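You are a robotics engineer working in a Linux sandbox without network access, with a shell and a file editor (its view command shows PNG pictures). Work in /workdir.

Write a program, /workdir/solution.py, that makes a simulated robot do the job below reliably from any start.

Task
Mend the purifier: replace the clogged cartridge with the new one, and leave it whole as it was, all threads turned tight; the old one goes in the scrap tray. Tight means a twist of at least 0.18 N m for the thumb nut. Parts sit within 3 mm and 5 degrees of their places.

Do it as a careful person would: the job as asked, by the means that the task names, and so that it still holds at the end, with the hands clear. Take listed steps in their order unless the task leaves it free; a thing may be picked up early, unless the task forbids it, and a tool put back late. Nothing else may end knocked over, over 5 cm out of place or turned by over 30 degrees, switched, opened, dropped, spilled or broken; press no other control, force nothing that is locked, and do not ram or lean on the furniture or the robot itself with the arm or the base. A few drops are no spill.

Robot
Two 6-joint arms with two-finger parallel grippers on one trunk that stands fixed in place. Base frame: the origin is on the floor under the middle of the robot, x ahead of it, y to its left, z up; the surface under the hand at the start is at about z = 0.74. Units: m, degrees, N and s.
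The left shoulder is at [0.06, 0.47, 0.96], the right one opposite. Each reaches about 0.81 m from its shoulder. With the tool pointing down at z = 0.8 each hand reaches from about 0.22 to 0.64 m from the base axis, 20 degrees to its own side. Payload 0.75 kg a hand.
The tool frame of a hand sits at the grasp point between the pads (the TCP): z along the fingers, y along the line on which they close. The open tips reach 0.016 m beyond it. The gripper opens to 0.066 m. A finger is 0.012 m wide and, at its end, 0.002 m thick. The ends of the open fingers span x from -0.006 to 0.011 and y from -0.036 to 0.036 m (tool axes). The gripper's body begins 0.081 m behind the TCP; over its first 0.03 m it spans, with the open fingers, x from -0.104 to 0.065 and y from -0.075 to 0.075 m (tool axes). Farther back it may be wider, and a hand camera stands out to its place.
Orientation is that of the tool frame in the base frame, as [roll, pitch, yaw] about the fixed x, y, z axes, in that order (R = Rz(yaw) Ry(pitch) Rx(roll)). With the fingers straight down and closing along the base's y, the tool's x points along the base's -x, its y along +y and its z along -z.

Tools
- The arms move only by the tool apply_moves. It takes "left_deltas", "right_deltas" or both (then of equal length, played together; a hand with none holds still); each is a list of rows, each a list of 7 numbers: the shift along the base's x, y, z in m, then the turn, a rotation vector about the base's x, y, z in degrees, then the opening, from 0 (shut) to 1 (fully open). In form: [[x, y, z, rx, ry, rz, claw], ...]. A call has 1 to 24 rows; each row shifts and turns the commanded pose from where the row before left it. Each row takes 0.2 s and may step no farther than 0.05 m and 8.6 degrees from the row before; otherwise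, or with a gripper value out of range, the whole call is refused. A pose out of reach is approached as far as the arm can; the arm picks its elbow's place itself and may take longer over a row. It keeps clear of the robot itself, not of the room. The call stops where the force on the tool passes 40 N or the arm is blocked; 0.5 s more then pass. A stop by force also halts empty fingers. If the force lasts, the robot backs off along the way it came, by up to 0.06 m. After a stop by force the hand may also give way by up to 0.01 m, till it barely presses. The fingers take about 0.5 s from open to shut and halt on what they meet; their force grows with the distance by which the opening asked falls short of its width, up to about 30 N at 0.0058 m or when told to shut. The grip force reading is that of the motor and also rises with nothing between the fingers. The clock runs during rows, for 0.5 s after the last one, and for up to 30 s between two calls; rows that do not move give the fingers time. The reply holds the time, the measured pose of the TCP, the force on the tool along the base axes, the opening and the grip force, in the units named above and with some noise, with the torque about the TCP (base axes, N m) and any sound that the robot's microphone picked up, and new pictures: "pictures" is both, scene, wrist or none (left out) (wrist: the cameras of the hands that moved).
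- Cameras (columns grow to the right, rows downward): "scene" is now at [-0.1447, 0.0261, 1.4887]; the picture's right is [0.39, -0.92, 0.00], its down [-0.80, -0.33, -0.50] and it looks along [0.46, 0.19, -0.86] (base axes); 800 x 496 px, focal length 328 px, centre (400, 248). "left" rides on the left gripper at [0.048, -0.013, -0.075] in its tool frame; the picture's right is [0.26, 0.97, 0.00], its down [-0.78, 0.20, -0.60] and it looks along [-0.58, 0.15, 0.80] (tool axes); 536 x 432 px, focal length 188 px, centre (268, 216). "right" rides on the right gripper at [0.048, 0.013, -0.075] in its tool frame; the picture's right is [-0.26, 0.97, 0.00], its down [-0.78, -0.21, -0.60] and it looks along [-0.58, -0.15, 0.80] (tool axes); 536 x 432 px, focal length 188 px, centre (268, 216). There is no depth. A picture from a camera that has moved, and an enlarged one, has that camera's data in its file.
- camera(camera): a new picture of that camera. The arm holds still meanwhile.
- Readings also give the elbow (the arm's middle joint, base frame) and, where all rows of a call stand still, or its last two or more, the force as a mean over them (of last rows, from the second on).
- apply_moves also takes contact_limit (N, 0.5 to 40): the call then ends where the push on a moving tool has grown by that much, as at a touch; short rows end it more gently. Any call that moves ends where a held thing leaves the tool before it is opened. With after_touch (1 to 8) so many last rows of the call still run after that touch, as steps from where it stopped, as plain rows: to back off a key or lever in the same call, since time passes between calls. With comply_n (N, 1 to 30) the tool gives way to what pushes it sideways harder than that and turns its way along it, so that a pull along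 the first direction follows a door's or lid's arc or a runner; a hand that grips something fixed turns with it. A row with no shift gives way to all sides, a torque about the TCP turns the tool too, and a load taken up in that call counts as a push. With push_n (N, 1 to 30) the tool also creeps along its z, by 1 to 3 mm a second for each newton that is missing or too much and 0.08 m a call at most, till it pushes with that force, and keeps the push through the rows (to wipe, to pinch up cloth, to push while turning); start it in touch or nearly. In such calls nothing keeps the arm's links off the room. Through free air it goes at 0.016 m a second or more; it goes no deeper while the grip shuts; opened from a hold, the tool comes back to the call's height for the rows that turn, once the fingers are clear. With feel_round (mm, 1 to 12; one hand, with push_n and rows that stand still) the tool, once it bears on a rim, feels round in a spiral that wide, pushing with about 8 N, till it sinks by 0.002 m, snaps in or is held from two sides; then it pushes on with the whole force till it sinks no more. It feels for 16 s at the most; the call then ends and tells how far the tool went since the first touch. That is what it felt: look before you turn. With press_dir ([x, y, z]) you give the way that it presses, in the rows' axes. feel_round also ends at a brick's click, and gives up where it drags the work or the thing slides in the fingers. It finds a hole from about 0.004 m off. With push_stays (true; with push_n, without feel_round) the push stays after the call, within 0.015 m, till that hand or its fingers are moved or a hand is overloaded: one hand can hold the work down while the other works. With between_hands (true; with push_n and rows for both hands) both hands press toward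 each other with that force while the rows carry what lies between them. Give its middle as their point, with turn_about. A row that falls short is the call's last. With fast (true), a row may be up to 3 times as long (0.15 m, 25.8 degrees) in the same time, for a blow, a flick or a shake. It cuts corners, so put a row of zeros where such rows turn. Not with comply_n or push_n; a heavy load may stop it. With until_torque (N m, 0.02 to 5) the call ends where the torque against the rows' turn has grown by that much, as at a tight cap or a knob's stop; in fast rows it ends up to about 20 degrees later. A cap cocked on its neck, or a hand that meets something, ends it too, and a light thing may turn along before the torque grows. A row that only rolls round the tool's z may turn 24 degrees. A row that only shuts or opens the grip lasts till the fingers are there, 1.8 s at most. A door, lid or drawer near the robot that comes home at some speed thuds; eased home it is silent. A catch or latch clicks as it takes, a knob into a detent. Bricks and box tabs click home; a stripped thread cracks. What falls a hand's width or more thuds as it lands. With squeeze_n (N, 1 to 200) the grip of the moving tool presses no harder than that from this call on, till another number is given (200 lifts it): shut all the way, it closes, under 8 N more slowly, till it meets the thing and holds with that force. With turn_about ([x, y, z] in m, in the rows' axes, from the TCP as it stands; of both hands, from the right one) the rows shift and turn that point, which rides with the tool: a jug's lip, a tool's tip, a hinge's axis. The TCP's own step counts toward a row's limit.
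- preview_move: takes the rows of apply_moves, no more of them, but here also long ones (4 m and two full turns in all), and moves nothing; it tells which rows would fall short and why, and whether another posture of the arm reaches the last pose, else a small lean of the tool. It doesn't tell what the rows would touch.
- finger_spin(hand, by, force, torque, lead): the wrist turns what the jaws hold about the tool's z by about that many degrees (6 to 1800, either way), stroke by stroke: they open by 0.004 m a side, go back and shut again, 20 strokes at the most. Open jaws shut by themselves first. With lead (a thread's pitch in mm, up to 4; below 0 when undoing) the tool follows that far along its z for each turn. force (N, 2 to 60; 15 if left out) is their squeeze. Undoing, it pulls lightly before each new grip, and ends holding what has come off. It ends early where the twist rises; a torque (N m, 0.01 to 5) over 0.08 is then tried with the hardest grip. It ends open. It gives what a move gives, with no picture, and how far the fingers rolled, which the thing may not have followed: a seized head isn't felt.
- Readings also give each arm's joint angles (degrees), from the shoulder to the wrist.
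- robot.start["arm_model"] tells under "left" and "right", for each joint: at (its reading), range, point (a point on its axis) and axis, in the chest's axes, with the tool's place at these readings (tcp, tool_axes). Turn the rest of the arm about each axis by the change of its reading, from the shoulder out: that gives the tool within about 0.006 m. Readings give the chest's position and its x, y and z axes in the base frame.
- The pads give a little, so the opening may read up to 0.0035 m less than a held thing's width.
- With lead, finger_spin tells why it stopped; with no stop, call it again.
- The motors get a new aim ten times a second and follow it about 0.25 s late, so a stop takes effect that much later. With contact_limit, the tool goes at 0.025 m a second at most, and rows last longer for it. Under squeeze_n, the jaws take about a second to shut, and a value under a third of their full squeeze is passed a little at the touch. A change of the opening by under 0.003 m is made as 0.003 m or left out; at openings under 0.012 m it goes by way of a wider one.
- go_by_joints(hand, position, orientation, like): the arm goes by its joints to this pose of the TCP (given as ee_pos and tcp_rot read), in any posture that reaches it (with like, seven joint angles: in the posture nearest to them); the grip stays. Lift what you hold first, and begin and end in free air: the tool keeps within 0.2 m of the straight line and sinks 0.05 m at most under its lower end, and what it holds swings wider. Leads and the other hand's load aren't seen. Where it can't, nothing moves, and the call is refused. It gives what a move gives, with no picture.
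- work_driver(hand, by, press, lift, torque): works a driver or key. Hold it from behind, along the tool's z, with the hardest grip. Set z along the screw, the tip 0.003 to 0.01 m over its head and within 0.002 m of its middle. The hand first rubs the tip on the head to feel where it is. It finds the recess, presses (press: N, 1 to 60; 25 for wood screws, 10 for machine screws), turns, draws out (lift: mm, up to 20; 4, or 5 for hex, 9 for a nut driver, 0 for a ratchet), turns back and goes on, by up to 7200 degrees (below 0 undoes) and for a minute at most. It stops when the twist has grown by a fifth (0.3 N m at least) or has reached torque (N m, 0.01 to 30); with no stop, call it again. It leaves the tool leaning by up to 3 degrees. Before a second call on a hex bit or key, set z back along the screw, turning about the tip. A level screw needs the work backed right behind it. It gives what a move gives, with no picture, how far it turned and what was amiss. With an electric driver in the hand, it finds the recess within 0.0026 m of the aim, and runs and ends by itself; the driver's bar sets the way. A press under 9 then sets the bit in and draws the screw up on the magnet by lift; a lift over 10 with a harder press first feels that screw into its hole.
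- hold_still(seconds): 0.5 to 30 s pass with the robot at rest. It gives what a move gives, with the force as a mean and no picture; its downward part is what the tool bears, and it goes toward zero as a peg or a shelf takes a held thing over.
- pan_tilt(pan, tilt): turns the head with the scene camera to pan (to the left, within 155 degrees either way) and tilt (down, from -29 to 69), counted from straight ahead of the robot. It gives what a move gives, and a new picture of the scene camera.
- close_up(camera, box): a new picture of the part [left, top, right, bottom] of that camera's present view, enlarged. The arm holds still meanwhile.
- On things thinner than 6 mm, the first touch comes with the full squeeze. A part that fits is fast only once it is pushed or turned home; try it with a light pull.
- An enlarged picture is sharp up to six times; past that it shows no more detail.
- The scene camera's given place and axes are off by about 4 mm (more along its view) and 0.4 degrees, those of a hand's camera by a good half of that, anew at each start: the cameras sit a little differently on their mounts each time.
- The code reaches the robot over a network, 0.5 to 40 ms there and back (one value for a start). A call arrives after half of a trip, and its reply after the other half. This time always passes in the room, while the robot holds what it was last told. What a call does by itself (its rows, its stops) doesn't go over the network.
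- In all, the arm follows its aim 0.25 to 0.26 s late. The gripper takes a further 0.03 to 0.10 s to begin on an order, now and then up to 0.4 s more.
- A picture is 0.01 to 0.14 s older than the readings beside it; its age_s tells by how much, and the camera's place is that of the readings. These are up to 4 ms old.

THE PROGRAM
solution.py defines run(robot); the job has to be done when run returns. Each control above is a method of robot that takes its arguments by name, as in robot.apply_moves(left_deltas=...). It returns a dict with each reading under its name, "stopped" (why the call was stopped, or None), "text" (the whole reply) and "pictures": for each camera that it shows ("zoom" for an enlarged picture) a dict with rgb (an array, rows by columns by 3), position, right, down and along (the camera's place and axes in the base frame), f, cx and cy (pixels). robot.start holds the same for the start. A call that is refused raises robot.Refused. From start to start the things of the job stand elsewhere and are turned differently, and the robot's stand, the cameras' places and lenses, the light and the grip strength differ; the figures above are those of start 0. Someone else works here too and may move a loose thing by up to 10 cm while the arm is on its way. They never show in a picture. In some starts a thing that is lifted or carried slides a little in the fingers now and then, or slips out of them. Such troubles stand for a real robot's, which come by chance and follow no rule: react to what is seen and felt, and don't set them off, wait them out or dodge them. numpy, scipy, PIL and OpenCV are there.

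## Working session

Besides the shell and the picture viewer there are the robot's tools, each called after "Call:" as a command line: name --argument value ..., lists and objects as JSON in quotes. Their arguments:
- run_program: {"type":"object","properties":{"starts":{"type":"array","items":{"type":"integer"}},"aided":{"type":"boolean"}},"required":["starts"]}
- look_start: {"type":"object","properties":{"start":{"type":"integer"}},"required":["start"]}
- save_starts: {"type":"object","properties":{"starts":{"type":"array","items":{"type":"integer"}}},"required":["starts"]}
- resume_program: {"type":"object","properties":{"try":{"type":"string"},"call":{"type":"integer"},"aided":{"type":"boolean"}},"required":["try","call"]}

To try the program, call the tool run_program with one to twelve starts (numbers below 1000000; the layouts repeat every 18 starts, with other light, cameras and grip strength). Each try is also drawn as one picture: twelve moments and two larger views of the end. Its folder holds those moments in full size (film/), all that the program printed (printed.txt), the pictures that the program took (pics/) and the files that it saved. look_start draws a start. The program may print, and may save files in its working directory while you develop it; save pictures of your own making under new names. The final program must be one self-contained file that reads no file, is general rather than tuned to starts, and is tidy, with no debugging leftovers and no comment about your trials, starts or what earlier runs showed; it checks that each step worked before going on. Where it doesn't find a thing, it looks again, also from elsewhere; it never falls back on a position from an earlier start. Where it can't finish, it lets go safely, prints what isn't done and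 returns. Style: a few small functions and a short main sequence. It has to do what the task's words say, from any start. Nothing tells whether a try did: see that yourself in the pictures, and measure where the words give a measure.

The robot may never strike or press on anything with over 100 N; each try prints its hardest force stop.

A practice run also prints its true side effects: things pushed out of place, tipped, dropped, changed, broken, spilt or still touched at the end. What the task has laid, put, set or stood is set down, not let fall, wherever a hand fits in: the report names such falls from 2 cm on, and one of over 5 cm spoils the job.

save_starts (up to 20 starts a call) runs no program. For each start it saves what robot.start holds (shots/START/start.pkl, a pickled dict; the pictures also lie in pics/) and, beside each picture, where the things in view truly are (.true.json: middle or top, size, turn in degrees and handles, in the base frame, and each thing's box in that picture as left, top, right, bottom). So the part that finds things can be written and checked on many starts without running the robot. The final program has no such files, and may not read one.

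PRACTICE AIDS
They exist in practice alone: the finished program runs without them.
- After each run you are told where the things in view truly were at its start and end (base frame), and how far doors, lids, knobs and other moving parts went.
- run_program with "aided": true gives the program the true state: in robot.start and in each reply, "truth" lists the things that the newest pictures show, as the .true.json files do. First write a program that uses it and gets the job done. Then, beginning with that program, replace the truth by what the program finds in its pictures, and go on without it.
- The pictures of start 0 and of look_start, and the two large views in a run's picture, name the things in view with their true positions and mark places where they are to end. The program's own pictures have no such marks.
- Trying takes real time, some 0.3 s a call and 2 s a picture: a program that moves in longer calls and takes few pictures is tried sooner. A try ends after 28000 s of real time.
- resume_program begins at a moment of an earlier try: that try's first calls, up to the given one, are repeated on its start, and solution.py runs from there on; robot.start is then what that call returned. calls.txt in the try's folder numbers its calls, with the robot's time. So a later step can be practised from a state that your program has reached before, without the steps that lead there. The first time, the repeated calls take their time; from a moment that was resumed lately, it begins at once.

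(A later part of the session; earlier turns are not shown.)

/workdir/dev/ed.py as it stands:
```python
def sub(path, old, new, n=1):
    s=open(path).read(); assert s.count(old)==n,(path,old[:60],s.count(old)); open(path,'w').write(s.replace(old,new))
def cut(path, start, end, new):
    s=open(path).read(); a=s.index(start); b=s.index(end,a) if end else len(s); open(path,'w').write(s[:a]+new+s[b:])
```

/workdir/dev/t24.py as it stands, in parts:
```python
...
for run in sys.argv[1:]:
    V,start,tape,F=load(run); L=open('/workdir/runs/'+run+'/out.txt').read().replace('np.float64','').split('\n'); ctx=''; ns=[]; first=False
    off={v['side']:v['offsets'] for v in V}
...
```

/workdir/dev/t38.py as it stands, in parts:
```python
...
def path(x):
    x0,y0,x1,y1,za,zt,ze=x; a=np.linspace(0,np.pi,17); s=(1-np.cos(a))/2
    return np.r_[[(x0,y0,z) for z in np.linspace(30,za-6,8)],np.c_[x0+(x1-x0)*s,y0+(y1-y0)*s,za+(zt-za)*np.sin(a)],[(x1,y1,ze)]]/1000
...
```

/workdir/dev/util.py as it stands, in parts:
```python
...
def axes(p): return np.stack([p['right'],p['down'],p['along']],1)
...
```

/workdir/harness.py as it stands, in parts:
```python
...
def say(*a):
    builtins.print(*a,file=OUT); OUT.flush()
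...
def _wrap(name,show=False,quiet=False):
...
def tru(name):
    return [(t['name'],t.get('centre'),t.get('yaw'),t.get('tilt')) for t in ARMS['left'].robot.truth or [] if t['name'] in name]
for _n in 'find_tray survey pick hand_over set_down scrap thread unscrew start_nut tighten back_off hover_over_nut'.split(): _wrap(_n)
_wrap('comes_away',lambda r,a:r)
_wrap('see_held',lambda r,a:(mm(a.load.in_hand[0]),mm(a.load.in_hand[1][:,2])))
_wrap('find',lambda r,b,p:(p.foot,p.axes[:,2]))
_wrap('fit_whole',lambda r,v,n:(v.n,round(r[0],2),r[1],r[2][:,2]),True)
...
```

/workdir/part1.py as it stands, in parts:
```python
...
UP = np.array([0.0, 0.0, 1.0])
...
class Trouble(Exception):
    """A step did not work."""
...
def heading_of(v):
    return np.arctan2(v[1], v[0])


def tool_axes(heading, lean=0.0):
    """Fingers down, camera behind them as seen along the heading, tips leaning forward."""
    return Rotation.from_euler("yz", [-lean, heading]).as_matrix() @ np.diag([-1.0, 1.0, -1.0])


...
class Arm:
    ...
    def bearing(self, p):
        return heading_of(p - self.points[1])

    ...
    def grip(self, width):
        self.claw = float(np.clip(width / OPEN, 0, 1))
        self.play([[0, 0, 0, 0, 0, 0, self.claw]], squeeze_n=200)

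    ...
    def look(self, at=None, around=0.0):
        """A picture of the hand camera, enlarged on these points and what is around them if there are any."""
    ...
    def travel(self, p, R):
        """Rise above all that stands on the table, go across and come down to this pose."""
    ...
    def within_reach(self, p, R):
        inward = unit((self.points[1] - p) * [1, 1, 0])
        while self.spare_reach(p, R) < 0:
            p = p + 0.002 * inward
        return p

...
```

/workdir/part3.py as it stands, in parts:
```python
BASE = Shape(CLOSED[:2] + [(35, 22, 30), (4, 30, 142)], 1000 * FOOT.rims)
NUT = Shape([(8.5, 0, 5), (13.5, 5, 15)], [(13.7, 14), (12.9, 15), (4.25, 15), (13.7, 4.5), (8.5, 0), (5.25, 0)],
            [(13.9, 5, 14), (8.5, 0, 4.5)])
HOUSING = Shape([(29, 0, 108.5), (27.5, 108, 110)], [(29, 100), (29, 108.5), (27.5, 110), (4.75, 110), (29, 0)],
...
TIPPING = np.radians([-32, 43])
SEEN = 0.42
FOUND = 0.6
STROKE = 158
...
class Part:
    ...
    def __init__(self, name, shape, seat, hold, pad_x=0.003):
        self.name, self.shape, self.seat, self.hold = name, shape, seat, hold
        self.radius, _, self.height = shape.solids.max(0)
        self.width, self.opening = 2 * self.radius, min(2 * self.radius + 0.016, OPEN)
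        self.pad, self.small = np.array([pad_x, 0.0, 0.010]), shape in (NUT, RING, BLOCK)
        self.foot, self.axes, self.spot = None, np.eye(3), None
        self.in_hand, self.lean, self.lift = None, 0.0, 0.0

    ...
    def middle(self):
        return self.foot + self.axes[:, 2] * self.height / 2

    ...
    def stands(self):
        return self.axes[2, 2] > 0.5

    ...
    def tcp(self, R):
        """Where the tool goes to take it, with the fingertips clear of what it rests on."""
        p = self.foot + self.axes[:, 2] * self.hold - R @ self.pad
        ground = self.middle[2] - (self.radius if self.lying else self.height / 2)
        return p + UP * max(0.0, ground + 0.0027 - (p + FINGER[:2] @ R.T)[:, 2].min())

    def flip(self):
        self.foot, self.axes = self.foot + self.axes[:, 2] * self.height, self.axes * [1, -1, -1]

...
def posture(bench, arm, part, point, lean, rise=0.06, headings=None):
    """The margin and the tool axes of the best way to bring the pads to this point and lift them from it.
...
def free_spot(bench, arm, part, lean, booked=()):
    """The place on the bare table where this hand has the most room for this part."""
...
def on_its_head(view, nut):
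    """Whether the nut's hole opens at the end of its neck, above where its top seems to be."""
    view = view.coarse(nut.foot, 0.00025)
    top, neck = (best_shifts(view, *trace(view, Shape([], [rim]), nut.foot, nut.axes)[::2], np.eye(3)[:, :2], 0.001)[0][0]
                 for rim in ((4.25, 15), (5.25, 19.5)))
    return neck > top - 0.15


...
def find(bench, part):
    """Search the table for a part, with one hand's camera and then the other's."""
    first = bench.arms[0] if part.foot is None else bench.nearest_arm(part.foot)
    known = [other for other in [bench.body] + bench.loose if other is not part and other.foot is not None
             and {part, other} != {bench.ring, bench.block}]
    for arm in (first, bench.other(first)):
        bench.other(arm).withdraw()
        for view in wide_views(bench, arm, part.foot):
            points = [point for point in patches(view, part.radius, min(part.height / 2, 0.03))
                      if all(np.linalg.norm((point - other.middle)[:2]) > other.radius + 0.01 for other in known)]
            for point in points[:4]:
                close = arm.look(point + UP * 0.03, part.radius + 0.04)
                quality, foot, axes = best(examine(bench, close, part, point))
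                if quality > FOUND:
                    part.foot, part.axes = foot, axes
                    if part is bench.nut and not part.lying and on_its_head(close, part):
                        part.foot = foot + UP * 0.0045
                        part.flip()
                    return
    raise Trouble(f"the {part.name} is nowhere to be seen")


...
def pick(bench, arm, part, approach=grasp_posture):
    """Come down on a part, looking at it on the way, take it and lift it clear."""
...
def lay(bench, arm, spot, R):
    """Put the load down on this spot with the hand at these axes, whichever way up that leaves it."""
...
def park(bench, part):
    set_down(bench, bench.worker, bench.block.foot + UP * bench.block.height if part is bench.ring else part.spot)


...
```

View /tmp/a.png

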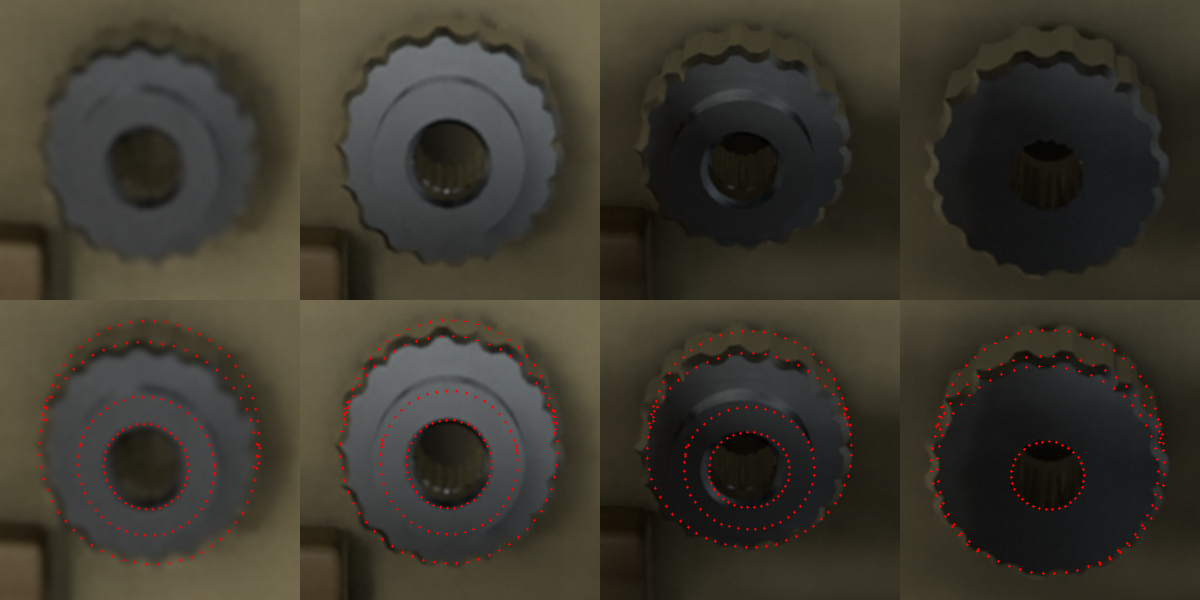

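```bash
cd /workdir/dev; python - <<'E'
from ed import *
P3='/workdir/part3.py'
sub(P3,"(13.7, 4.5), (8.5, 0), (5.25, 0)],\n","(13.7, 4.5), (8.5, 0)],\n")
sub(P3,"""                    if part is bench.nut and not part.lying and on_its_head(close, part):
                        part.foot = foot + UP * 0.0045
                        part.flip()
""","""                    part.upturned = part is bench.nut and not part.lying and on_its_head(close, part)
""")
sub(P3,"return self.axes[2, 2] > 0.5","return not self.lying and not self.upturned")
sub(P3,"self.foot, self.axes, self.spot = None, np.eye(3), None","self.foot, self.axes, self.upturned, self.spot = None, np.eye(3), False, None")
sub(P3,"ground = self.middle[2] - (self.radius if self.lying else self.height / 2)\n","ground = self.middle[2] - self.radius if self.lying else self.foot[2] + NECK * self.upturned\n")
sub(P3,"SEEN = 0.42\n","NECK = 0.0045\nSEEN = 0.42\n")
sub(P3,'''    """Whether the nut's hole opens at the end of its neck, above where its top seems to be."""''','''    """An upturned nut looks like an upright one sunk by its neck; it is told by its hole, which opens higher up."""''')
sub(P3,"(5.25, 19.5)","(5.25, 15 + 1000 * NECK)")
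E
cat > /workdir/dev/exp_drop.py <<'E'


def steps(bench):
    rng=np.random.default_rng(int(abs(bench.robot.start['left_ee_pos'][0])*1e4)); done=set()
    def truth(name):
        v=bench.worker.look(); say('TRUTH',tru((name,)))
    def dropper(k):
        def deliver(bench,part):
            arm=bench.worker
            if k in done:
                say('RECOVERED',k); return park(bench,part)
            done.add(k)
            if part is bench.nut:
                s=rng.uniform(0.45,1.0); spot=bench.body.foot+s*(part.spot-bench.body.foot)
                R=tool_axes(arm.bearing(spot)+rng.uniform(-1.5,1.5),rng.uniform(-0.3,0.3))
                arm.travel(arm.within_reach(spot+UP*0.17,R),R)
                part,arm.load=arm.load,None; arm.grip(0.04); arm.load=part
                arm.grip(0)
            else:
                spot=free_spot(bench,arm,part,TIPPING); h=heading_of(-posture(bench,arm,part,spot+UP*part.hold,TIPPING)[1][:,0])
                lay(bench,arm,spot,tool_axes(h,part.lean)); find(bench,part)
                pick(bench,arm,part,partial(tip_posture,h)); lay(bench,arm,spot,tool_axes(h,part.lean))
                raise Trouble('tipped on purpose')
        return deliver
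    def ring_last(bench,part):
        dropper('ring')(bench,part)
    return [("look", None, partial(survey, bench)),
            ("ready", bench.new, partial(make_ready, bench, bench.new)),
            ("room", None, partial(book_spots, bench)),
            *[(f"nut {k}",bench.nut,partial(carry,bench,bench.nut,dropper(k))) for k in range(3)],
            ("housing",bench.housing,partial(carry,bench,bench.housing,park)),
            ("block",bench.block,partial(carry,bench,bench.block,dropper('block'))),
            ("ring",bench.ring,partial(carry,bench,bench.ring,dropper('ring')))]
E
cd /workdir; python - <<'E'
import sys; sys.path.insert(0,'dev')
from ed import *
sub('harness.py',"'find_tray survey pick","'stand_up lay find_tray survey pick")
sub('harness.py',"_wrap('find',lambda r,b,p:(p.foot,p.axes[:,2]))","_wrap('find',lambda r,b,p:(p.foot,p.axes[:,2],p.upturned,[t for t in tru(('thumb nut','carbon block','centring ring')) if t[0]==p.name]))")
E
python dev/undefined.py; cat part1.py part2.py part3.py harness.py dev/exp_drop.py > solution.py; ls resume.txt
```

```text
unused set() lines 1387 long []
ls: cannot access 'resume.txt': No such file or directory
```

Call:
run_program --starts '[180,181,182,183,184,186,188,189,194,196]' --aided true

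```text
start 180: the program ran to its end; ended at 511 s after 385 calls; force stops 0; side effects: none; picture: runs/022_start180/film.png
truly, at the start (base frame, m): purifier base middle [0.506, 0.182, 0.811], turned -75.0 degrees; centring ring middle [0.504, 0.189, 0.766], turned -75.0 degrees; centring ring middle [0.504, 0.189, 0.834], turned -75.0 degrees; carbon block middle [0.504, 0.189, 0.849], turned -75.0 degrees; clear housing middle [0.504, 0.189, 0.812], turned -75.0 degrees; housing lid middle [0.504, 0.189, 0.864], turned -75.0 degrees; new cartridge middle [0.442, 0.328, 0.78], turned 44.0 degrees; thumb nut middle [0.504, 0.189, 0.879], turned -75.0 degrees; clogged cartridge middle [0.504, 0.189, 0.8], turned -75.0 degrees; filter scrap top [0.411, -0.176, 0.744], turned -96.0 degrees; scrap tray middle [0.411, -0.176, 0.755], turned -96.0 degrees; parts board middle [0.41, 0.337, 0.752], turned -91.0 degrees; leaflet middle [0.608, -0.157, 0.873], turned -90.0 degrees
truly, at the end (base frame, m): 
Mishap: the thumb nut slipped out of the fingers
Mishap: the fingers bear on something before they have the thumb nut
Mishap: the fingers bear on something before they have the thumb nut
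Mishap: the fingers bear on something before they have the thumb nut
Mishap: row 1 steps farther than a row can; nothing moved
Mishap: the fingers bear on something before they have the thumb nut
Mishap: the fingers bear on something before they have the thumb nut
Not done: nut 0; nut 1; nut 2; housing; block; ring

start 181: the program ran to its end; ended at 1142 s after 893 calls; force stops 0; side effects: filter nut was dropped, not set down; picture: runs/022_start181/film.png
truly, at the start (base frame, m): purifier base middle [0.352, 0.033, 0.811], turned -126.0 degrees; carbon block middle [0.356, 0.039, 0.849], turned -126.0 degrees; clear housing middle [0.356, 0.039, 0.812], turned -126.0 degrees; housing lid middle [0.356, 0.039, 0.864], turned -126.0 degrees; new cartridge middle [0.416, 0.297, 0.759], turned 4.0 degrees; thumb nut middle [0.356, 0.039, 0.879], turned -126.0 degrees; clogged cartridge middle [0.356, 0.039, 0.8], turned -126.0 degrees; filter scrap top [0.379, -0.326, 0.744], turned -71.0 degrees; parts board middle [0.407, 0.195, 0.752], turned -91.0 degrees; scrap tray middle [0.379, -0.326, 0.755], turned -71.0 degrees; leaflet middle [0.623, -0.235, 0.873], turned -94.0 degrees
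truly, at the end (base frame, m): 
Mishap: the thumb nut slipped out of the fingers
Mishap: the thumb nut is not where it was
Mishap: the thumb nut slipped out of the fingers
Mishap: the thumb nut slipped out of the fingers
Mishap: the thumb nut slipped out of the fingers
Mishap: the thumb nut slipped out of the fingers
Mishap: row 1 steps farther than a row can; nothing moved
Mishap: the carbon block slipped out of the fingers
Mishap: row 1 steps farther than a row can; nothing moved

start 182: the program ran to its end; ended at 771 s after 649 calls; force stops 0; side effects: filter nut was dropped, not set down; picture: runs/022_start182/film.png
truly, at the start (base frame, m): purifier base middle [0.378, -0.032, 0.811], turned -63.0 degrees; centring ring middle [0.375, -0.025, 0.766], turned -63.0 degrees; centring ring middle [0.375, -0.025, 0.834], turned -63.0 degrees; carbon block middle [0.375, -0.025, 0.849], turned -63.0 degrees; clear housing middle [0.375, -0.025, 0.812], turned -63.0 degrees; housing lid middle [0.375, -0.025, 0.864], turned -63.0 degrees; new cartridge middle [0.476, 0.297, 0.78], turned 63.0 degrees; thumb nut middle [0.375, -0.025, 0.879], turned -63.0 degrees; clogged cartridge middle [0.375, -0.025, 0.8], turned -63.0 degrees; filter scrap top [0.415, -0.267, 0.744], turned -92.0 degrees; scrap tray middle [0.415, -0.267, 0.755], turned -92.0 degrees; leaflet middle [0.661, -0.204, 0.873], turned -83.0 degrees; parts board middle [0.501, 0.253, 0.752], turned -122.0 degrees
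truly, at the end (base frame, m): purifier base middle [0.378, -0.032, 0.811], turned -63.0 degrees; centring ring middle [0.374, -0.025, 0.766], turned -65.0 degrees; centring ring middle [0.374, -0.025, 0.834], turned -65.0 degrees; carbon block middle [0.374, -0.025, 0.849], turned -65.0 degrees; clear housing middle [0.374, -0.026, 0.812], turned -64.0 degrees; housing lid middle [0.374, -0.026, 0.864], turned -62.0 degrees; new cartridge middle [0.298, -0.389, 0.77], turned 25.0 degrees; clogged cartridge middle [0.374, -0.025, 0.8], turned -65.0 degrees; filter scrap top [0.404, -0.304, 0.744], turned -94.0 degrees; scrap tray middle [0.404, -0.304, 0.755], turned -94.0 degrees; parts board middle [0.501, 0.253, 0.752], turned -122.0 degrees
Mishap: the thumb nut slipped out of the fingers
Mishap: the fingers bear on something before they have the thumb nut
Mishap: the fingers bear on something before they have the thumb nut
Mishap: the fingers bear on something before they have the thumb nut
Mishap: the fingers missed the thumb nut
Mishap: the fingers bear on something before they have the thumb nut
Mishap: the thumb nut slipped out of the fingers
Mishap: the thumb nut is not where it was
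Mishap: the thumb nut is not where it was
Mishap: the thumb nut is not where it was
Mishap: the thumb nut is not where it was
Mishap: the thumb nut is not where it was
Mishap: the thumb nut is not where it was
Not done: nut 1; nut 2; housing; block; ring

start 183: the program ran to its end; ended at 340 s after 234 calls; force stops 0; side effects: none; picture: runs/022_start183/film.png
truly, at the start (base frame, m): purifier base middle [0.336, 0.028, 0.811], turned -55.0 degrees; centring ring middle [0.331, 0.035, 0.766], turned -55.0 degrees; centring ring middle [0.331, 0.035, 0.834], turned -55.0 degrees; carbon block middle [0.331, 0.035, 0.849], turned -55.0 degrees; clear housing middle [0.331, 0.035, 0.812], turned -55.0 degrees; housing lid middle [0.331, 0.035, 0.864], turned -55.0 degrees; new cartridge middle [0.32, 0.219, 0.78], turned 138.0 degrees; thumb nut middle [0.331, 0.035, 0.879], turned -55.0 degrees; clogged cartridge middle [0.331, 0.035, 0.8], turned -55.0 degrees; filter scrap top [0.347, -0.356, 0.744], turned -66.0 degrees; parts board middle [0.36, 0.2, 0.752], turned -73.0 degrees; leaflet middle [0.573, -0.287, 0.873], turned -97.0 degrees; scrap tray middle [0.347, -0.356, 0.755], turned -66.0 degrees
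truly, at the end (base frame, m): purifier base middle [0.335, 0.028, 0.811], turned -55.0 degrees; centring ring middle [0.331, 0.035, 0.766], turned -55.0 degrees; centring ring middle [0.331, 0.035, 0.834], turned -55.0 degrees; carbon block middle [0.331, 0.035, 0.849], turned -55.0 degrees; clear housing middle [0.33, 0.034, 0.812], turned -55.0 degrees; housing lid middle [0.331, 0.034, 0.864], turned -55.0 degrees; new cartridge middle [0.32, 0.219, 0.78], turned 138.0 degrees; thumb nut middle [0.437, 0.014, 0.747], turned 41.0 degrees; clogged cartridge middle [0.331, 0.035, 0.8], turned -55.0 degrees; filter scrap top [0.347, -0.356, 0.744], turned -66.0 degrees; scrap tray middle [0.347, -0.356, 0.755], turned -66.0 degrees; parts board middle [0.36, 0.2, 0.752], turned -73.0 degrees; leaflet middle [0.573, -0.287, 0.873], turned -97.0 degrees
Mishap: the thumb nut slipped out of the fingers
Mishap: the thumb nut is not where it was
Mishap: the thumb nut is not where it was
Mishap: the thumb nut is not where it was
Mishap: the thumb nut is not where it was
Mishap: the thumb nut is not where it was
Mishap: the thumb nut is not where it was
Not done: nut 0; nut 1; nut 2; housing; block; ring

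start 184: the program ran to its end; ended at 667 s after 522 calls; force stops 0; side effects: none; picture: runs/022_start184/film.png
truly, at the start (base frame, m): purifier base middle [0.479, 0.078, 0.811], turned -138.0 degrees; centring ring middle [0.485, 0.083, 0.766], turned -138.0 degrees; centring ring middle [0.485, 0.083, 0.834], turned -138.0 degrees; carbon block middle [0.485, 0.083, 0.849], turned -138.0 degrees; clear housing middle [0.485, 0.083, 0.812], turned -138.0 degrees; housing lid middle [0.485, 0.083, 0.864], turned -138.0 degrees; new cartridge middle [0.512, 0.219, 0.759], turned 82.0 degrees; thumb nut middle [0.485, 0.083, 0.879], turned -138.0 degrees; clogged cartridge middle [0.485, 0.083, 0.8], turned -138.0 degrees; filter scrap top [0.375, -0.314, 0.744], turned -70.0 degrees; parts board middle [0.408, 0.25, 0.752], turned -90.0 degrees; scrap tray middle [0.375, -0.314, 0.755], turned -70.0 degrees; leaflet middle [0.625, -0.253, 0.873], turned -82.0 degrees
truly, at the end (base frame, m): purifier base middle [0.48, 0.086, 0.811], turned -129.0 degrees; centring ring middle [0.485, 0.092, 0.766], turned -129.0 degrees; centring ring middle [0.485, 0.092, 0.834], turned -129.0 degrees; carbon block middle [0.485, 0.092, 0.849], turned -129.0 degrees; clear housing middle [0.485, 0.093, 0.812], turned -129.0 degrees; housing lid middle [0.484, 0.092, 0.864], turned -129.0 degrees; new cartridge middle [0.248, 0.303, 0.77], turned -86.0 degrees; thumb nut middle [0.47, 0.311, 0.747], turned -167.0 degrees; clogged cartridge middle [0.485, 0.092, 0.8], turned -129.0 degrees; filter scrap top [0.375, -0.314, 0.744], turned -70.0 degrees; scrap tray middle [0.375, -0.314, 0.755], turned -70.0 degrees; parts board middle [0.417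, 0.245, 0.752], turned -88.0 degrees; leaflet middle [0.625, -0.253, 0.873], turned -82.0 degrees
Mishap: the thumb nut slipped out of the fingers
Mishap: the thumb nut slipped out of the fingers
Mishap: the fingers bear on something before they have the thumb nut
Mishap: the fingers bear on something before they have the thumb nut
Mishap: the fingers bear on something before they have the thumb nut
Mishap: the fingers bear on something before they have the thumb nut
Mishap: the fingers bear on something before they have the thumb nut
Mishap: the fingers bear on something before they have the thumb nut
Not done: nut 1; nut 2; housing; block; ring

start 186: the program ran to its end; ended at 987 s after 756 calls; force stops 0; side effects: filter nut was dropped, not set down; picture: runs/022_start186/film.png
truly, at the start (base frame, m): purifier base middle [0.413, -0.058, 0.811], turned -92.0 degrees; centring ring middle [0.413, -0.051, 0.766], turned -92.0 degrees; centring ring middle [0.413, -0.051, 0.834], turned -92.0 degrees; carbon block middle [0.413, -0.051, 0.849], turned -92.0 degrees; clear housing middle [0.413, -0.051, 0.812], turned -92.0 degrees; housing lid middle [0.413, -0.051, 0.864], turned -92.0 degrees; new cartridge middle [0.498, 0.174, 0.759], turned -50.0 degrees; thumb nut middle [0.413, -0.051, 0.879], turned -92.0 degrees; clogged cartridge middle [0.413, -0.051, 0.8], turned -92.0 degrees; filter scrap top [0.375, -0.411, 0.744], turned -85.0 degrees; leaflet middle [0.61, -0.274, 0.873], turned -93.0 degrees; parts board middle [0.419, 0.102, 0.752], turned -56.0 degrees; scrap tray middle [0.375, -0.411, 0.755], turned -85.0 degrees
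truly, at the end (base frame, m): purifier base middle [0.413, -0.058, 0.811], turned -92.0 degrees; centring ring middle [0.413, -0.05, 0.766], turned -92.0 degrees; centring ring middle [0.275, -0.174, 0.766], turned -101.0 degrees; carbon block middle [0.273, -0.175, 0.751], turned 60.0 degrees; clear housing middle [0.374, -0.265, 0.79], turned -49.0 degrees; housing lid middle [0.373, -0.265, 0.842], turned -49.0 degrees; new cartridge middle [0.241, -0.304, 0.77], turned 116.0 degrees; thumb nut middle [0.287, -0.553, 0.747], turned -156.0 degrees; clogged cartridge middle [0.413, -0.05, 0.8], turned -92.0 degrees; filter scrap top [0.391, -0.409, 0.744], turned -78.0 degrees; scrap tray middle [0.391, -0.409, 0.755], turned -78.0 degrees; leaflet middle [0.615, -0.274, 0.873], turned -92.0 degrees; parts board middle [0.419, 0.102, 0.752], turned -56.0 degrees
Mishap: the thumb nut slipped out of the fingers
Mishap: the thumb nut slipped out of the fingers
Mishap: the thumb nut slipped out of the fingers
Mishap: tipped on purpose
Mishap: tipped on purpose

start 188: the program ran to its end; ended at 1365 s after 1065 calls; force stops 0; side effects: filter nut was dropped, not set down; picture: runs/022_start188/film.png
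truly, at the start (base frame, m): purifier base middle [0.424, 0.094, 0.811], turned -24.0 degrees; centring ring middle [0.417, 0.097, 0.766], turned -24.0 degrees; centring ring middle [0.417, 0.097, 0.834], turned -24.0 degrees; carbon block middle [0.417, 0.097, 0.849], turned -24.0 degrees; clear housing middle [0.417, 0.097, 0.812], turned -24.0 degrees; housing lid middle [0.417, 0.097, 0.864], turned -24.0 degrees; new cartridge middle [0.403, 0.359, 0.759], turned 173.0 degrees; thumb nut middle [0.417, 0.097, 0.879], turned -24.0 degrees; clogged cartridge middle [0.417, 0.097, 0.8], turned -24.0 degrees; filter scrap top [0.339, -0.302, 0.744], turned -83.0 degrees; leaflet middle [0.545, -0.222, 0.873], turned -88.0 degrees; parts board middle [0.373, 0.253, 0.752], turned -90.0 degrees; scrap tray middle [0.339, -0.302, 0.755], turned -83.0 degrees
truly, at the end (base frame, m): purifier base middle [0.423, 0.093, 0.811], turned -25.0 degrees; centring ring middle [0.416, 0.096, 0.766], turned -25.0 degrees; centring ring middle [0.25, 0.21, 0.766], turned -121.0 degrees; carbon block middle [0.247, 0.211, 0.751], turned -68.0 degrees; clear housing middle [0.288, 0.08, 0.79], turned -115.0 degrees; housing lid middle [0.288, 0.081, 0.842], turned -115.0 degrees; new cartridge middle [0.238, 0.3, 0.77], turned 92.0 degrees; thumb nut middle [0.468, 0.321, 0.747], turned -52.0 degrees; clogged cartridge middle [0.416, 0.096, 0.8], turned -25.0 degrees; filter scrap top [0.339, -0.302, 0.744], turned -83.0 degrees; scrap tray middle [0.339, -0.302, 0.755], turned -83.0 degrees; parts board middle [0.373, 0.253, 0.752], turned -90.0 degrees; leaflet middle [0.545, -0.222, 0.873], turned -88.0 degrees
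Mishap: the thumb nut slipped out of the fingers
Mishap: the thumb nut is not where it was
Mishap: the thumb nut slipped out of the fingers
Mishap: the thumb nut slipped out of the fingers
Mishap: the thumb nut slipped out of the fingers
Mishap: tipped on purpose
Mishap: tipped on purpose

start 189: the program ran to its end; ended at 598 s after 521 calls; force stops 0; side effects: none; picture: runs/022_start189/film.png
truly, at the start (base frame, m): purifier base middle [0.426, -0.132, 0.811], turned -139.0 degrees; centring ring middle [0.432, -0.127, 0.766], turned -139.0 degrees; centring ring middle [0.432, -0.127, 0.834], turned -139.0 degrees; carbon block middle [0.432, -0.127, 0.849], turned -139.0 degrees; clear housing middle [0.432, -0.127, 0.812], turned -139.0 degrees; housing lid middle [0.432, -0.127, 0.864], turned -139.0 degrees; new cartridge middle [0.428, 0.143, 0.78], turned -37.0 degrees; thumb nut middle [0.432, -0.127, 0.879], turned -139.0 degrees; clogged cartridge middle [0.432, -0.127, 0.8], turned -139.0 degrees; filter scrap top [0.443, -0.374, 0.744], turned -98.0 degrees; parts board middle [0.477, 0.137, 0.752], turned -110.0 degrees; scrap tray middle [0.443, -0.374, 0.755], turned -98.0 degrees; leaflet middle [0.659, -0.264, 0.873], turned -94.0 degrees
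truly, at the end (base frame, m): purifier base middle [0.426, -0.132, 0.811], turned -137.0 degrees; centring ring middle [0.432, -0.127, 0.766], turned -138.0 degrees; centring ring middle [0.431, -0.127, 0.834], turned -138.0 degrees; carbon block middle [0.431, -0.127, 0.849], turned -138.0 degrees; clear housing middle [0.432, -0.128, 0.812], turned -138.0 degrees; housing lid middle [0.431, -0.127, 0.864], turned -138.0 degrees; new cartridge middle [0.297, -0.388, 0.77], turned 104.0 degrees; thumb nut middle [0.483, -0.414, 0.758], turned -80.0 degrees; clogged cartridge middle [0.432, -0.127, 0.8], turned -138.0 degrees; filter scrap top [0.446, -0.375, 0.744], turned -97.0 degrees; scrap tray middle [0.446, -0.375, 0.755], turned -97.0 degrees; parts board middle [0.477, 0.137, 0.752], turned -110.0 degrees
Mishap: the thumb nut slipped out of the fingers
Mishap: the thumb nut slipped out of the fingers
Mishap: the thumb nut is not where it was
Mishap: the thumb nut is not where it was
Mishap: the thumb nut is not where it was
Mishap: the thumb nut is not where it was
Mishap: the thumb nut is not where it was
Mishap: the thumb nut is not where it was
Not done: nut 1; nut 2; housing; block; ring

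start 194: the program ran to its end; ended at 1256 s after 1010 calls; force stops 0; side effects: filter nut was dropped, not set down; picture: runs/022_start194/film.png
truly, at the start (base frame, m): purifier base middle [0.354, 0.072, 0.811], turned -55.0 degrees; centring ring middle [0.35, 0.078, 0.834], turned -55.0 degrees; carbon block middle [0.35, 0.078, 0.849], turned -55.0 degrees; clear housing middle [0.35, 0.078, 0.812], turned -55.0 degrees; housing lid middle [0.35, 0.078, 0.864], turned -55.0 degrees; new cartridge middle [0.502, 0.281, 0.78], turned -128.0 degrees; thumb nut middle [0.35, 0.078, 0.879], turned -55.0 degrees; clogged cartridge middle [0.35, 0.078, 0.8], turned -55.0 degrees; filter scrap top [0.499, -0.31, 0.744], turned -105.0 degrees; parts board middle [0.484, 0.256, 0.752], turned -109.0 degrees; scrap tray middle [0.499, -0.31, 0.755], turned -105.0 degrees; leaflet middle [0.728, -0.16, 0.873], turned -89.0 degrees
truly, at the end (base frame, m): purifier base middle [0.354, 0.072, 0.811], turned -55.0 degrees; centring ring middle [0.349, 0.078, 0.766], turned -55.0 degrees; centring ring middle [0.29, 0.319, 0.766], turned -36.0 degrees; carbon block middle [0.29, 0.319, 0.751], turned 50.0 degrees; clear housing middle [0.361, 0.21, 0.79], turned -102.0 degrees; housing lid middle [0.361, 0.209, 0.842], turned -101.0 degrees; new cartridge middle [0.502, 0.281, 0.78], turned -128.0 degrees; thumb nut middle [0.369, 0.321, 0.747], turned -144.0 degrees; clogged cartridge middle [0.349, 0.078, 0.8], turned -55.0 degrees; filter scrap top [0.499, -0.31, 0.744], turned -105.0 degrees; parts board middle [0.484, 0.256, 0.752], turned -109.0 degrees; scrap tray middle [0.499, -0.31, 0.755], turned -105.0 degrees
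Mishap: the thumb nut slipped out of the fingers
Mishap: the thumb nut is not where it was
Mishap: the fingers bear on something before they have the thumb nut
Mishap: the fingers bear on something before they have the thumb nut
Mishap: the fingers bear on something before they have the thumb nut
Mishap: the thumb nut slipped out of the fingers
Mishap: the thumb nut is not where it was
Mishap: the thumb nut slipped out of the fingers
Mishap: tipped on purpose
Mishap: the carbon block is not where it was
Mishap: the carbon block is not where it was
Mishap: the carbon block is not where it was
Mishap: the fingers bear on something before they have the centring ring

start 196: the program ran to its end; ended at 514 s after 431 calls; force stops 0; side effects: filter nut on the floor; picture: runs/022_start196/film.png
truly, at the start (base frame, m): purifier base middle [0.355, 0.131, 0.811], turned -43.0 degrees; centring ring middle [0.349, 0.136, 0.766], turned -43.0 degrees; centring ring middle [0.349, 0.136, 0.834], turned -43.0 degrees; carbon block middle [0.349, 0.136, 0.849], turned -43.0 degrees; clear housing middle [0.349, 0.136, 0.812], turned -43.0 degrees; housing lid middle [0.349, 0.136, 0.864], turned -43.0 degrees; new cartridge middle [0.393, 0.423, 0.76], turned 4.0 degrees; thumb nut middle [0.349, 0.136, 0.879], turned -43.0 degrees; clogged cartridge middle [0.349, 0.136, 0.8], turned -43.0 degrees; filter scrap top [0.347, -0.173, 0.744], turned -62.0 degrees; scrap tray middle [0.347, -0.173, 0.755], turned -62.0 degrees; parts board middle [0.417, 0.318, 0.752], turned -90.0 degrees; leaflet middle [0.622, -0.151, 0.873], turned -89.0 degrees
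truly, at the end (base frame, m): 
Mishap: the thumb nut slipped out of the fingers
Mishap: the thumb nut is not where it was
Mishap: the thumb nut is nowhere to be seen
Mishap: the thumb nut is not where it was
Mishap: the thumb nut is not where it was
Mishap: the thumb nut is not where it was
Mishap: the thumb nut is not where it was
Not done: nut 0; nut 1; nut 2; housing; block; ring
```

```bash
cd /workdir; for s in 180 183 184 189 196 182; do echo "== $s"; grep -E '^(!!|< find|> stand_up|> lay|< free_spot)' runs/022_start$s/out.txt | sed -e 's/array//g' -e 's/np.float64//g' | cut -c1-210 | tail -n +3 | head -26; done
```

```text
== 180
< free_spot (([0.3 , 0.39, 0.74]), (0.0))
< free_spot (([0.25, 0.27, 0.74]), (0.0))
< free_spot (([0.34, 0.26, 0.74]), (0.0))
!! Mishap: the thumb nut slipped out of the fingers
< find (([0.3343, 0.1253, 0.7329]), ([ 0.0001, -0.0002,  1.    ]), np.True_, [('thumb nut', [0.324, 0.125, 0.747], -59.0, 180)])
> stand_up  thumb nut
< free_spot (([0.3 , 0.41, 0.74]), (0.0))
> lay  left  
< find (([0.2966, 0.4107, 0.7362]), ([-0.0001, -0.0001,  1.    ]), np.True_, [('thumb nut', [0.294, 0.408, 0.748], -96.0, 180)])
!! Mishap: the fingers bear on something before they have the thumb nut
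< find (([0.2969, 0.4106, 0.7371]), ([-0.    , -0.0001,  1.    ]), np.True_, [('thumb nut', [0.294, 0.408, 0.748], -96.0, 180)])
> stand_up  thumb nut
< free_spot (([0.26, 0.33, 0.74]), (0.0))
!! Mishap: the fingers bear on something before they have the thumb nut
< find (([0.2966, 0.4108, 0.7377]), ([-0.0003,  0.    ,  1.    ]), np.True_, [('thumb nut', [0.294, 0.408, 0.748], -96.0, 180)])
> stand_up  thumb nut
< free_spot (([0.25, 0.32, 0.74]), (0.0))
!! Mishap: the fingers bear on something before they have the thumb nut
< find (([0.2967, 0.4109, 0.737 ]), ([-0.0001, -0.0001,  1.    ]), np.True_, [('thumb nut', [0.294, 0.408, 0.748], -96.0, 180)])
> stand_up  thumb nut
< free_spot (([0.26, 0.33, 0.74]), (0.0))
> lay  left  
< find (([0.2595, 0.3294, 0.7356]), ([-0.0001,  0.0001,  1.    ]), np.True_, [('thumb nut', [0.255, 0.329, 0.748], 169.0, 180)])
!! Mishap: row 1 steps farther than a row can; nothing moved
< find (([0.2595, 0.329 , 0.7353]), ([-0., -0.,  1.]), np.True_, [('thumb nut', [0.255, 0.329, 0.748], 169.0, 180)])
> stand_up  thumb nut
== 183
< free_spot (([0.25, 0.27, 0.74]), (0.0))
< free_spot (([0.47, 0.26, 0.74]), (0.0))
< free_spot (([0.48, 0.17, 0.74]), (0.0))
!! Mishap: the thumb nut slipped out of the fingers
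< find (([0.4419, 0.0145, 0.7399]), ([0.0002, 0.    , 1.    ]), np.True_, [('thumb nut', [0.437, 0.014, 0.747], 41.0, 180)])
> stand_up  thumb nut
< free_spot (([0.46, 0.28, 0.74]), (0.0))
!! Mishap: the thumb nut is not where it was
< find (([0.4426, 0.0136, 0.7389]), ([ 0.0001, -0.    ,  1.    ]), np.True_, [('thumb nut', [0.437, 0.014, 0.747], 41.0, 180)])
> stand_up  thumb nut
< free_spot (([0.46, 0.28, 0.74]), (0.0))
!! Mishap: the thumb nut is not where it was
< find (([0.4424, 0.014 , 0.7396]), ([ 0.0001, -0.0001,  1.    ]), np.True_, [('thumb nut', [0.437, 0.014, 0.747], 41.0, 180)])
> stand_up  thumb nut
< free_spot (([0.46, 0.28, 0.74]), (0.0))
!! Mishap: the thumb nut is not where it was
< find (([0.4421, 0.0141, 0.7392]), ([ 0.0001, -0.0001,  1.    ]), np.True_, [('thumb nut', [0.437, 0.014, 0.747], 41.0, 180)])
> stand_up  thumb nut
< free_spot (([0.46, 0.28, 0.74]), (0.0))
!! Mishap: the thumb nut is not where it was
< find (([0.4421, 0.0143, 0.7401]), ([ 0.0002, -0.0001,  1.    ]), np.True_, [('thumb nut', [0.437, 0.014, 0.747], 41.0, 180)])
> stand_up  thumb nut
< free_spot (([0.46, 0.28, 0.74]), (0.0))
!! Mishap: the thumb nut is not where it was
< find (([0.4425, 0.0134, 0.738 ]), ([ 0.0001, -0.0001,  1.    ]), np.True_, [('thumb nut', [0.437, 0.014, 0.747], 41.0, 180)])
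> stand_up  thumb nut
== 184
< free_spot (([0.25, 0.3 , 0.74]), (12.000000000000002))
< free_spot (([0.3 , 0.18, 0.74]), (12.000000000000002))
< free_spot (([0.31, 0.05, 0.74]), (12.000000000000002))
< free_spot (([0.32, 0.26, 0.74]), (12.000000000000002))
!! Mishap: the thumb nut slipped out of the fingers
< find (([0.3321, 0.2463, 0.7358]), ([-0.    ,  0.0003,  1.    ]), np.False_, [('thumb nut', [0.33, 0.249, 0.747], 114.0, 0)])
> stand_up  thumb nut
!! Mishap: the thumb nut slipped out of the fingers
< find (([0.3799, 0.2198, 0.7396]), ([ 0.0002, -0.    ,  1.    ]), np.True_, [('thumb nut', [0.376, 0.222, 0.757], 9.0, 180)])
> stand_up  thumb nut
< free_spot (([0.49, 0.33, 0.74]), (12.000000000000002))
!! Mishap: the fingers bear on something before they have the thumb nut
< find (([0.3795, 0.2183, 0.7385]), ([-0.0001, -0.    ,  1.    ]), np.True_, [('thumb nut', [0.377, 0.222, 0.757], 9.0, 180)])
> stand_up  thumb nut
< free_spot (([0.49, 0.33, 0.74]), (12.000000000000002))
> lay  left  
< find (([0.4886, 0.3328, 0.7361]), ([0.0002, 0.0003, 1.    ]), np.True_, [('thumb nut', [0.488, 0.337, 0.748], 103.0, 179)])
> lay  left  
< find (([0.4743, 0.3059, 0.732 ]), ([-0.    ,  0.0002,  1.    ]), np.False_, [('thumb nut', [0.47, 0.311, 0.747], -167.0, 0)])
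!! Mishap: the fingers bear on something before they have the thumb nut
< find (([0.4738, 0.3073, 0.7331]), ([-0.0002,  0.0001,  1.    ]), np.False_, [('thumb nut', [0.47, 0.311, 0.747], -167.0, 0)])
> stand_up  thumb nut
!! Mishap: the fingers bear on something before they have the thumb nut
< find (([0.474 , 0.3073, 0.7322]), ([-0.0003,  0.0001,  1.    ]), np.False_, [('thumb nut', [0.47, 0.311, 0.747], -167.0, 0)])
> stand_up  thumb nut
!! Mishap: the fingers bear on something before they have the thumb nut
== 189
< free_spot (([ 0.3 , -0.39,  0.74]), (0.0))
< free_spot (([ 0.31, -0.51,  0.74]), (0.0))
< free_spot (([ 0.3 , -0.29,  0.74]), (0.0))
< free_spot (([ 0.38, -0.55,  0.74]), (0.0))
!! Mishap: the thumb nut slipped out of the fingers
< find (([ 0.4713, -0.3682,  0.7391]), ([ 0.0002, -0.    ,  1.    ]), np.False_, [('thumb nut', [0.467, -0.364, 0.751], 52.0, 0)])
> stand_up  thumb nut
!! Mishap: the thumb nut slipped out of the fingers
< find (([ 0.5109, -0.15  ,  0.7531]), ([ 0.104 , -0.9946, -0.0004]), False, [('thumb nut', [0.483, -0.414, 0.758], -80.0, 90)])
> stand_up  thumb nut
< free_spot (([ 0.35, -0.55,  0.74]), (0.0))
!! Mishap: the thumb nut is not where it was
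< find (([ 0.4249, -0.2205,  0.7561]), ([-0.6749,  0.7379, -0.0003]), False, [('thumb nut', [0.483, -0.414, 0.758], -80.0, 90)])
> stand_up  thumb nut
< free_spot (([ 0.35, -0.55,  0.74]), (0.0))
!! Mishap: the thumb nut is not where it was
< find (([ 0.5111, -0.1502,  0.7528]), ([ 0.0873, -0.9962, -0.0007]), False, [('thumb nut', [0.483, -0.414, 0.758], -80.0, 90)])
> stand_up  thumb nut
< free_spot (([ 0.35, -0.55,  0.74]), (0.0))
!! Mishap: the thumb nut is not where it was
< find (([ 0.5107, -0.1499,  0.7531]), ([ 0.1005, -0.9949, -0.0005]), False, [('thumb nut', [0.483, -0.414, 0.758], -80.0, 90)])
> stand_up  thumb nut
< free_spot (([ 0.35, -0.55,  0.74]), (0.0))
!! Mishap: the thumb nut is not where it was
< find (([ 0.5213, -0.1768,  0.7556]), ([-0.1723,  0.985 ,  0.0006]), False, [('thumb nut', [0.483, -0.414, 0.758], -80.0, 90)])
> stand_up  thumb nut
== 196
< free_spot (([0.3 , 0.39, 0.74]), (0.0))
< free_spot (([0.25, 0.29, 0.74]), (0.0))
< free_spot (([0.49, 0.21, 0.74]), (0.0))
< free_spot (([0.48, 0.42, 0.74]), (0.0))
!! Mishap: the thumb nut slipped out of the fingers
< find (([0.2985, 0.3953, 0.7545]), ([-0.9963,  0.0855,  0.0005]), False, [('thumb nut', [0.349, 0.136, 0.879], -43.0, 0)])
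> stand_up  thumb nut
< free_spot (([0.47, 0.43, 0.74]), (0.0))
!! Mishap: the thumb nut is not where it was
!! Mishap: the thumb nut is nowhere to be seen
< find (([0.2986, 0.3957, 0.7548]), ([-0.9968,  0.0804,  0.0007]), False, [('thumb nut', [0.349, 0.136, 0.879], -43.0, 0)])
> stand_up  thumb nut
< free_spot (([0.47, 0.43, 0.74]), (0.0))
!! Mishap: the thumb nut is not where it was
< find (([0.3   , 0.4007, 0.7536]), ([ 0.9839, -0.1787,  0.0001]), False, [('thumb nut', [0.349, 0.136, 0.879], -43.0, 0)])
> stand_up  thumb nut
< free_spot (([0.47, 0.43, 0.74]), (0.0))
!! Mishap: the thumb nut is not where it was
< find (([0.2986, 0.3952, 0.7546]), ([-0.9968,  0.0793,  0.0008]), False, [('thumb nut', [0.349, 0.136, 0.879], -43.0, 0)])
> stand_up  thumb nut
< free_spot (([0.47, 0.43, 0.74]), (0.0))
!! Mishap: the thumb nut is not where it was
< find (([0.2996, 0.4004, 0.7547]), ([-0.9929,  0.1191, -0.0002]), False, [('thumb nut', [0.349, 0.136, 0.879], -43.0, 0)])
> stand_up  thumb nut
< free_spot (([0.47, 0.43, 0.74]), (0.0))
!! Mishap: the thumb nut is not where it was
== 182
< free_spot (([ 0.3 , -0.39,  0.74]), (6.000000000000001))
< free_spot (([ 0.31, -0.51,  0.74]), (6.000000000000001))
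< free_spot (([ 0.41, -0.42,  0.74]), (6.000000000000001))
< free_spot (([ 0.28, -0.28,  0.74]), (6.000000000000001))
!! Mishap: the thumb nut slipped out of the fingers
< find (([ 0.4042, -0.1842,  0.7376]), ([0.0001, 0.0001, 1.    ]), np.False_, [('thumb nut', [0.402, -0.181, 0.747], 124.0, 0)])
> stand_up  thumb nut
!! Mishap: the fingers bear on something before they have the thumb nut
< find (([ 0.4039, -0.183 ,  0.7351]), ([0., 0., 1.]), np.False_, [('thumb nut', [0.402, -0.181, 0.747], 124.0, 0)])
> stand_up  thumb nut
!! Mishap: the fingers bear on something before they have the thumb nut
< find (([ 0.4039, -0.1826,  0.7333]), ([-0.0001, -0.0001,  1.    ]), np.False_, [('thumb nut', [0.402, -0.181, 0.747], 124.0, 0)])
> stand_up  thumb nut
!! Mishap: the fingers bear on something before they have the thumb nut
< find (([ 0.4038, -0.1828,  0.7343]), ([-0., -0.,  1.]), np.False_, [('thumb nut', [0.402, -0.181, 0.747], 124.0, 0)])
> stand_up  thumb nut
!! Mishap: the fingers missed the thumb nut
< find (([ 0.4047, -0.1813,  0.7338]), ([ 0.    , -0.0001,  1.    ]), np.False_, [('thumb nut', [0.402, -0.18, 0.747], 129.0, 0)])
> stand_up  thumb nut
!! Mishap: the fingers bear on something before they have the thumb nut
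< find (([ 0.4044, -0.1797,  0.7339]), ([-0.0001, -0.0001,  1.    ]), np.False_, [('thumb nut', [0.402, -0.178, 0.747], 129.0, 0)])
> stand_up  thumb nut
!! Mishap: the thumb nut slipped out of the fingers
< find (([ 0.515 , -0.1794,  0.7465]), ([-0.9115, -0.4112, -0.0002]), False, [('thumb nut', [-0.024, -0.17, 0.053], 142.0, 180)])
> stand_up  thumb nut
< free_spot (([ 0.35, -0.55,  0.74]), (6.000000000000001))
```

```bash
cd /workdir; cat dev/log.sh; grep -n -B14 -m1 'row 1 steps' runs/022_start180/out.txt | cut -c1-190; echo; grep -n -B12 -m1 'fingers bear' runs/022_start180/out.txt | cut -c1-190; echo; grep -n -B7 -m2 'not where' runs/022_start183/out.txt | cut -c1-190
```

```text
#!/bin/bash
# log.sh RUN FROM TO
sed -n "$2,$3p" /workdir/runs/$1/out.txt | grep -v -E '^   #[0-9]+ (close_up|camera) *$' | sed -E 's/np.float64//g; s/ +$//; s/, /,/g; s/^ +//; s/purifier base/pb/g; s/thumb nut/nut/g' | cut -c1-${4:-200}
589-   #331 t=446.2 l p=[238.4, 272.5, 184.0] F=[-0.8, 1.3, -0.3] Mz=0.04 j4=119.9 j7=-38.6 w=0.0436     
590-   #332 t=447.9 l p=[240.2, 272.1, 102.6] F=[0.1, 0.1, 1.5] Mz=0.07 j4=125.0 j7=-31.8 w=0.0436     
591-   #333 close_up 
592-      fit@333 q=0.52 moved=[-1.3, 0.2, -1.4] at=[258.2, 329.6, -5.8] axis=[0.0, 0.1, 1000.0]
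593-   #334 t=449.8 l p=[237.2, 271.6, 183.3] F=[0.3, 0.8, -3.4] Mz=-0.04 j4=120.5 j7=-37.7 w=0.0436     
594-   #335 t=450.5 l p=[237.3, 271.5, 183.4] F=[0.3, -0.7, -2.0] Mz=-0.03 j4=120.5 j7=-37.7 w=0.0436 {'position': [0.23987797487432766, 0.2651552220970732, 0.93106929662634], 'like': [67.0,
595-   #336 t=452.1 l p=[248.9, 305.8, 186.0] F=[0.8, -4.1, -1.8] Mz=0.08 j4=125.3 j7=-41.4 w=0.0436     
596-   #337 t=453.6 l p=[250.9, 305.7, 73.0] F=[1.0, -0.9, 1.5] Mz=0.07 j4=131.1 j7=-30.2 w=0.0436     
597-   #338 t=454.3 l p=[250.8, 305.7, 72.8] F=[-0.2, -0.3, -1.9] Mz=0.04 j4=131.1 j7=-30.2 w=0.0436 {'position': [0.2546140603344409, 0.2956417362050232, 0.8193625577334862], 'like': [62.2,
598-   #339 close_up 
599-      fit@339 q=0.51 moved=[0.8, -0.5, -0.9] at=[258.9, 329.1, -6.7] axis=[-0.2, -0.1, 1000.0]
600-   #340 t=455.1 l p=[251.5, 303.9, 71.6] F=[-0.3, 0.6, 0.8] Mz=-0.05 j4=131.1 j7=-29.8 w=0.0436     
601-   #341 t=455.9 l p=[251.1, 304.4, 71.2] F=[0.5, -0.3, 1.2] Mz=0.05 j4=131.1 j7=-29.8 w=0.0436     
602-   #342 t=456.6 l p=[251.1, 304.4, 71.1] F=[0.7, 0.5, 1.9] Mz=0.03 j4=131.1 j7=-29.8 w=0.0436     
603:!! Mishap: row 1 steps farther than a row can; nothing moved

397-   #236 t=323.4 l p=[298.4, 349.6, 184.1] F=[-0.2, -1.5, -1.2] Mz=0.01 j4=120.4 j7=-38.5 w=0.0428 {'position': [0.30309685434333217, 0.34475009530982714, 0.931802772327893], 'like': [45.
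398-   #237 t=325.0 l p=[295.2, 385.2, 186.1] F=[1.8, -1.7, -0.8] Mz=0.1 j4=125.4 j7=-41.7 w=0.0428     
399-   #238 t=327.1 l p=[297.7, 387.0, 40.6] F=[-2.1, 1.3, 1.3] Mz=0.05 j4=131.0 j7=-28.0 w=0.0428     
400-   #239 close_up 
401-      fit@239 q=0.50 moved=[0.7, -0.2, -0.8] at=[296.4, 410.1, -5.5] axis=[-0.0, -0.4, 1000.0]
402-   #240 t=328.5 l p=[299.5, 393.0, 29.2] F=[1.0, -1.0, 2.3] Mz=0.06 j4=131.9 j7=-26.1 w=0.0428     
403-   #241 t=329.8 l p=[297.2, 399.8, 19.4] F=[0.7, -0.8, 1.5] Mz=0.03 j4=132.7 j7=-25.1 w=0.0428     
404-   #242 t=330.8 l p=[296.5, 402.2, 16.1] F=[0.7, -2.9, 5.5] Mz=0.03 j4=133.2 j7=-24.6 w=0.0425     
405-   #243 t=331.7 l p=[296.5, 402.3, 16.0] F=[-0.3, -5.6, 6.8] Mz=-0.03 j4=133.3 j7=-24.6 w=0.0425     
406-   #244 t=332.6 l p=[296.5, 402.3, 16.0] F=[0.2, -5.0, 7.0] Mz=0.0 j4=133.3 j7=-24.6 w=0.0425     
407-   #245 t=333.6 l p=[296.4, 402.4, 16.0] F=[-1.0, -4.1, 6.5] Mz=-0.01 j4=133.3 j7=-24.6 w=0.0425     
408-> take  left thumb nut
409:!! Mishap: the fingers bear on something before they have the thumb nut

277-> pick  left thumb nut 
278-   #171 t=241.4 l p=[392.3, 110.3, 307.4] F=[-3.5, 3.6, -3.0] Mz=-0.02 j4=52.0 j7=0.9 w=0.0426 {'squeeze_n': 200}    cpu=2.4
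279-   #172 t=242.2 l p=[392.2, 110.4, 307.4] F=[0.6, -0.5, 0.3] Mz=0.02 j4=52.0 j7=1.0 w=0.0426 {'position': [0.3921298844030695, 0.10900182618105123, 1.056189947687517], 'like': [49.3, 28.
280-   #173 t=245.7 l p=[426.5, 37.6, 180.6] F=[-4.8, 7.2, -1.6] Mz=-0.03 j4=37.3 j7=75.9 w=0.0426     
281-   #174 t=247.2 l p=[435.3, 25.5, 123.2] F=[-3.9, 4.8, -0.9] Mz=0.0 j4=36.0 j7=76.2 w=0.0426     
282-   #175 close_up 
283-      fit@175 q=0.33 moved=[-3.1, 19.1, -1.3] at=[438.8, 33.6, -1.4] axis=[0.1, 0.1, 1000.0]
284:!! Mishap: the thumb nut is not where it was
--
311-> pick  left thumb nut 
312-   #182 t=258.2 l p=[389.9, 77.1, 309.6] F=[1.3, -0.9, -2.1] Mz=0.0 j4=38.3 j7=1.4 w=0.0426 {'squeeze_n': 200}    cpu=2.4
313-   #183 t=259.0 l p=[389.8, 77.1, 309.8] F=[0.4, 0.7, 0.3] Mz=0.0 j4=38.3 j7=1.4 w=0.0426 {'position': [0.38847315620889605, 0.07532628145186718, 1.0585420112664428], 'like': [52.1, 36.3
314-   #184 t=262.5 l p=[424.8, 36.6, 181.4] F=[-3.5, 3.9, -0.5] Mz=0.04 j4=37.6 j7=75.9 w=0.0426     
315-   #185 t=264.1 l p=[433.8, 26.3, 122.5] F=[-2.2, 2.8, 1.1] Mz=0.02 j4=38.6 j7=76.2 w=0.0426     
316-   #186 close_up 
317-      fit@186 q=0.33 moved=[-4.3, 24.2, 0.4] at=[438.3, 37.9, -0.6] axis=[0.2, 0.1, 1000.0]
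318:!! Mishap: the thumb nut is not where it was
```

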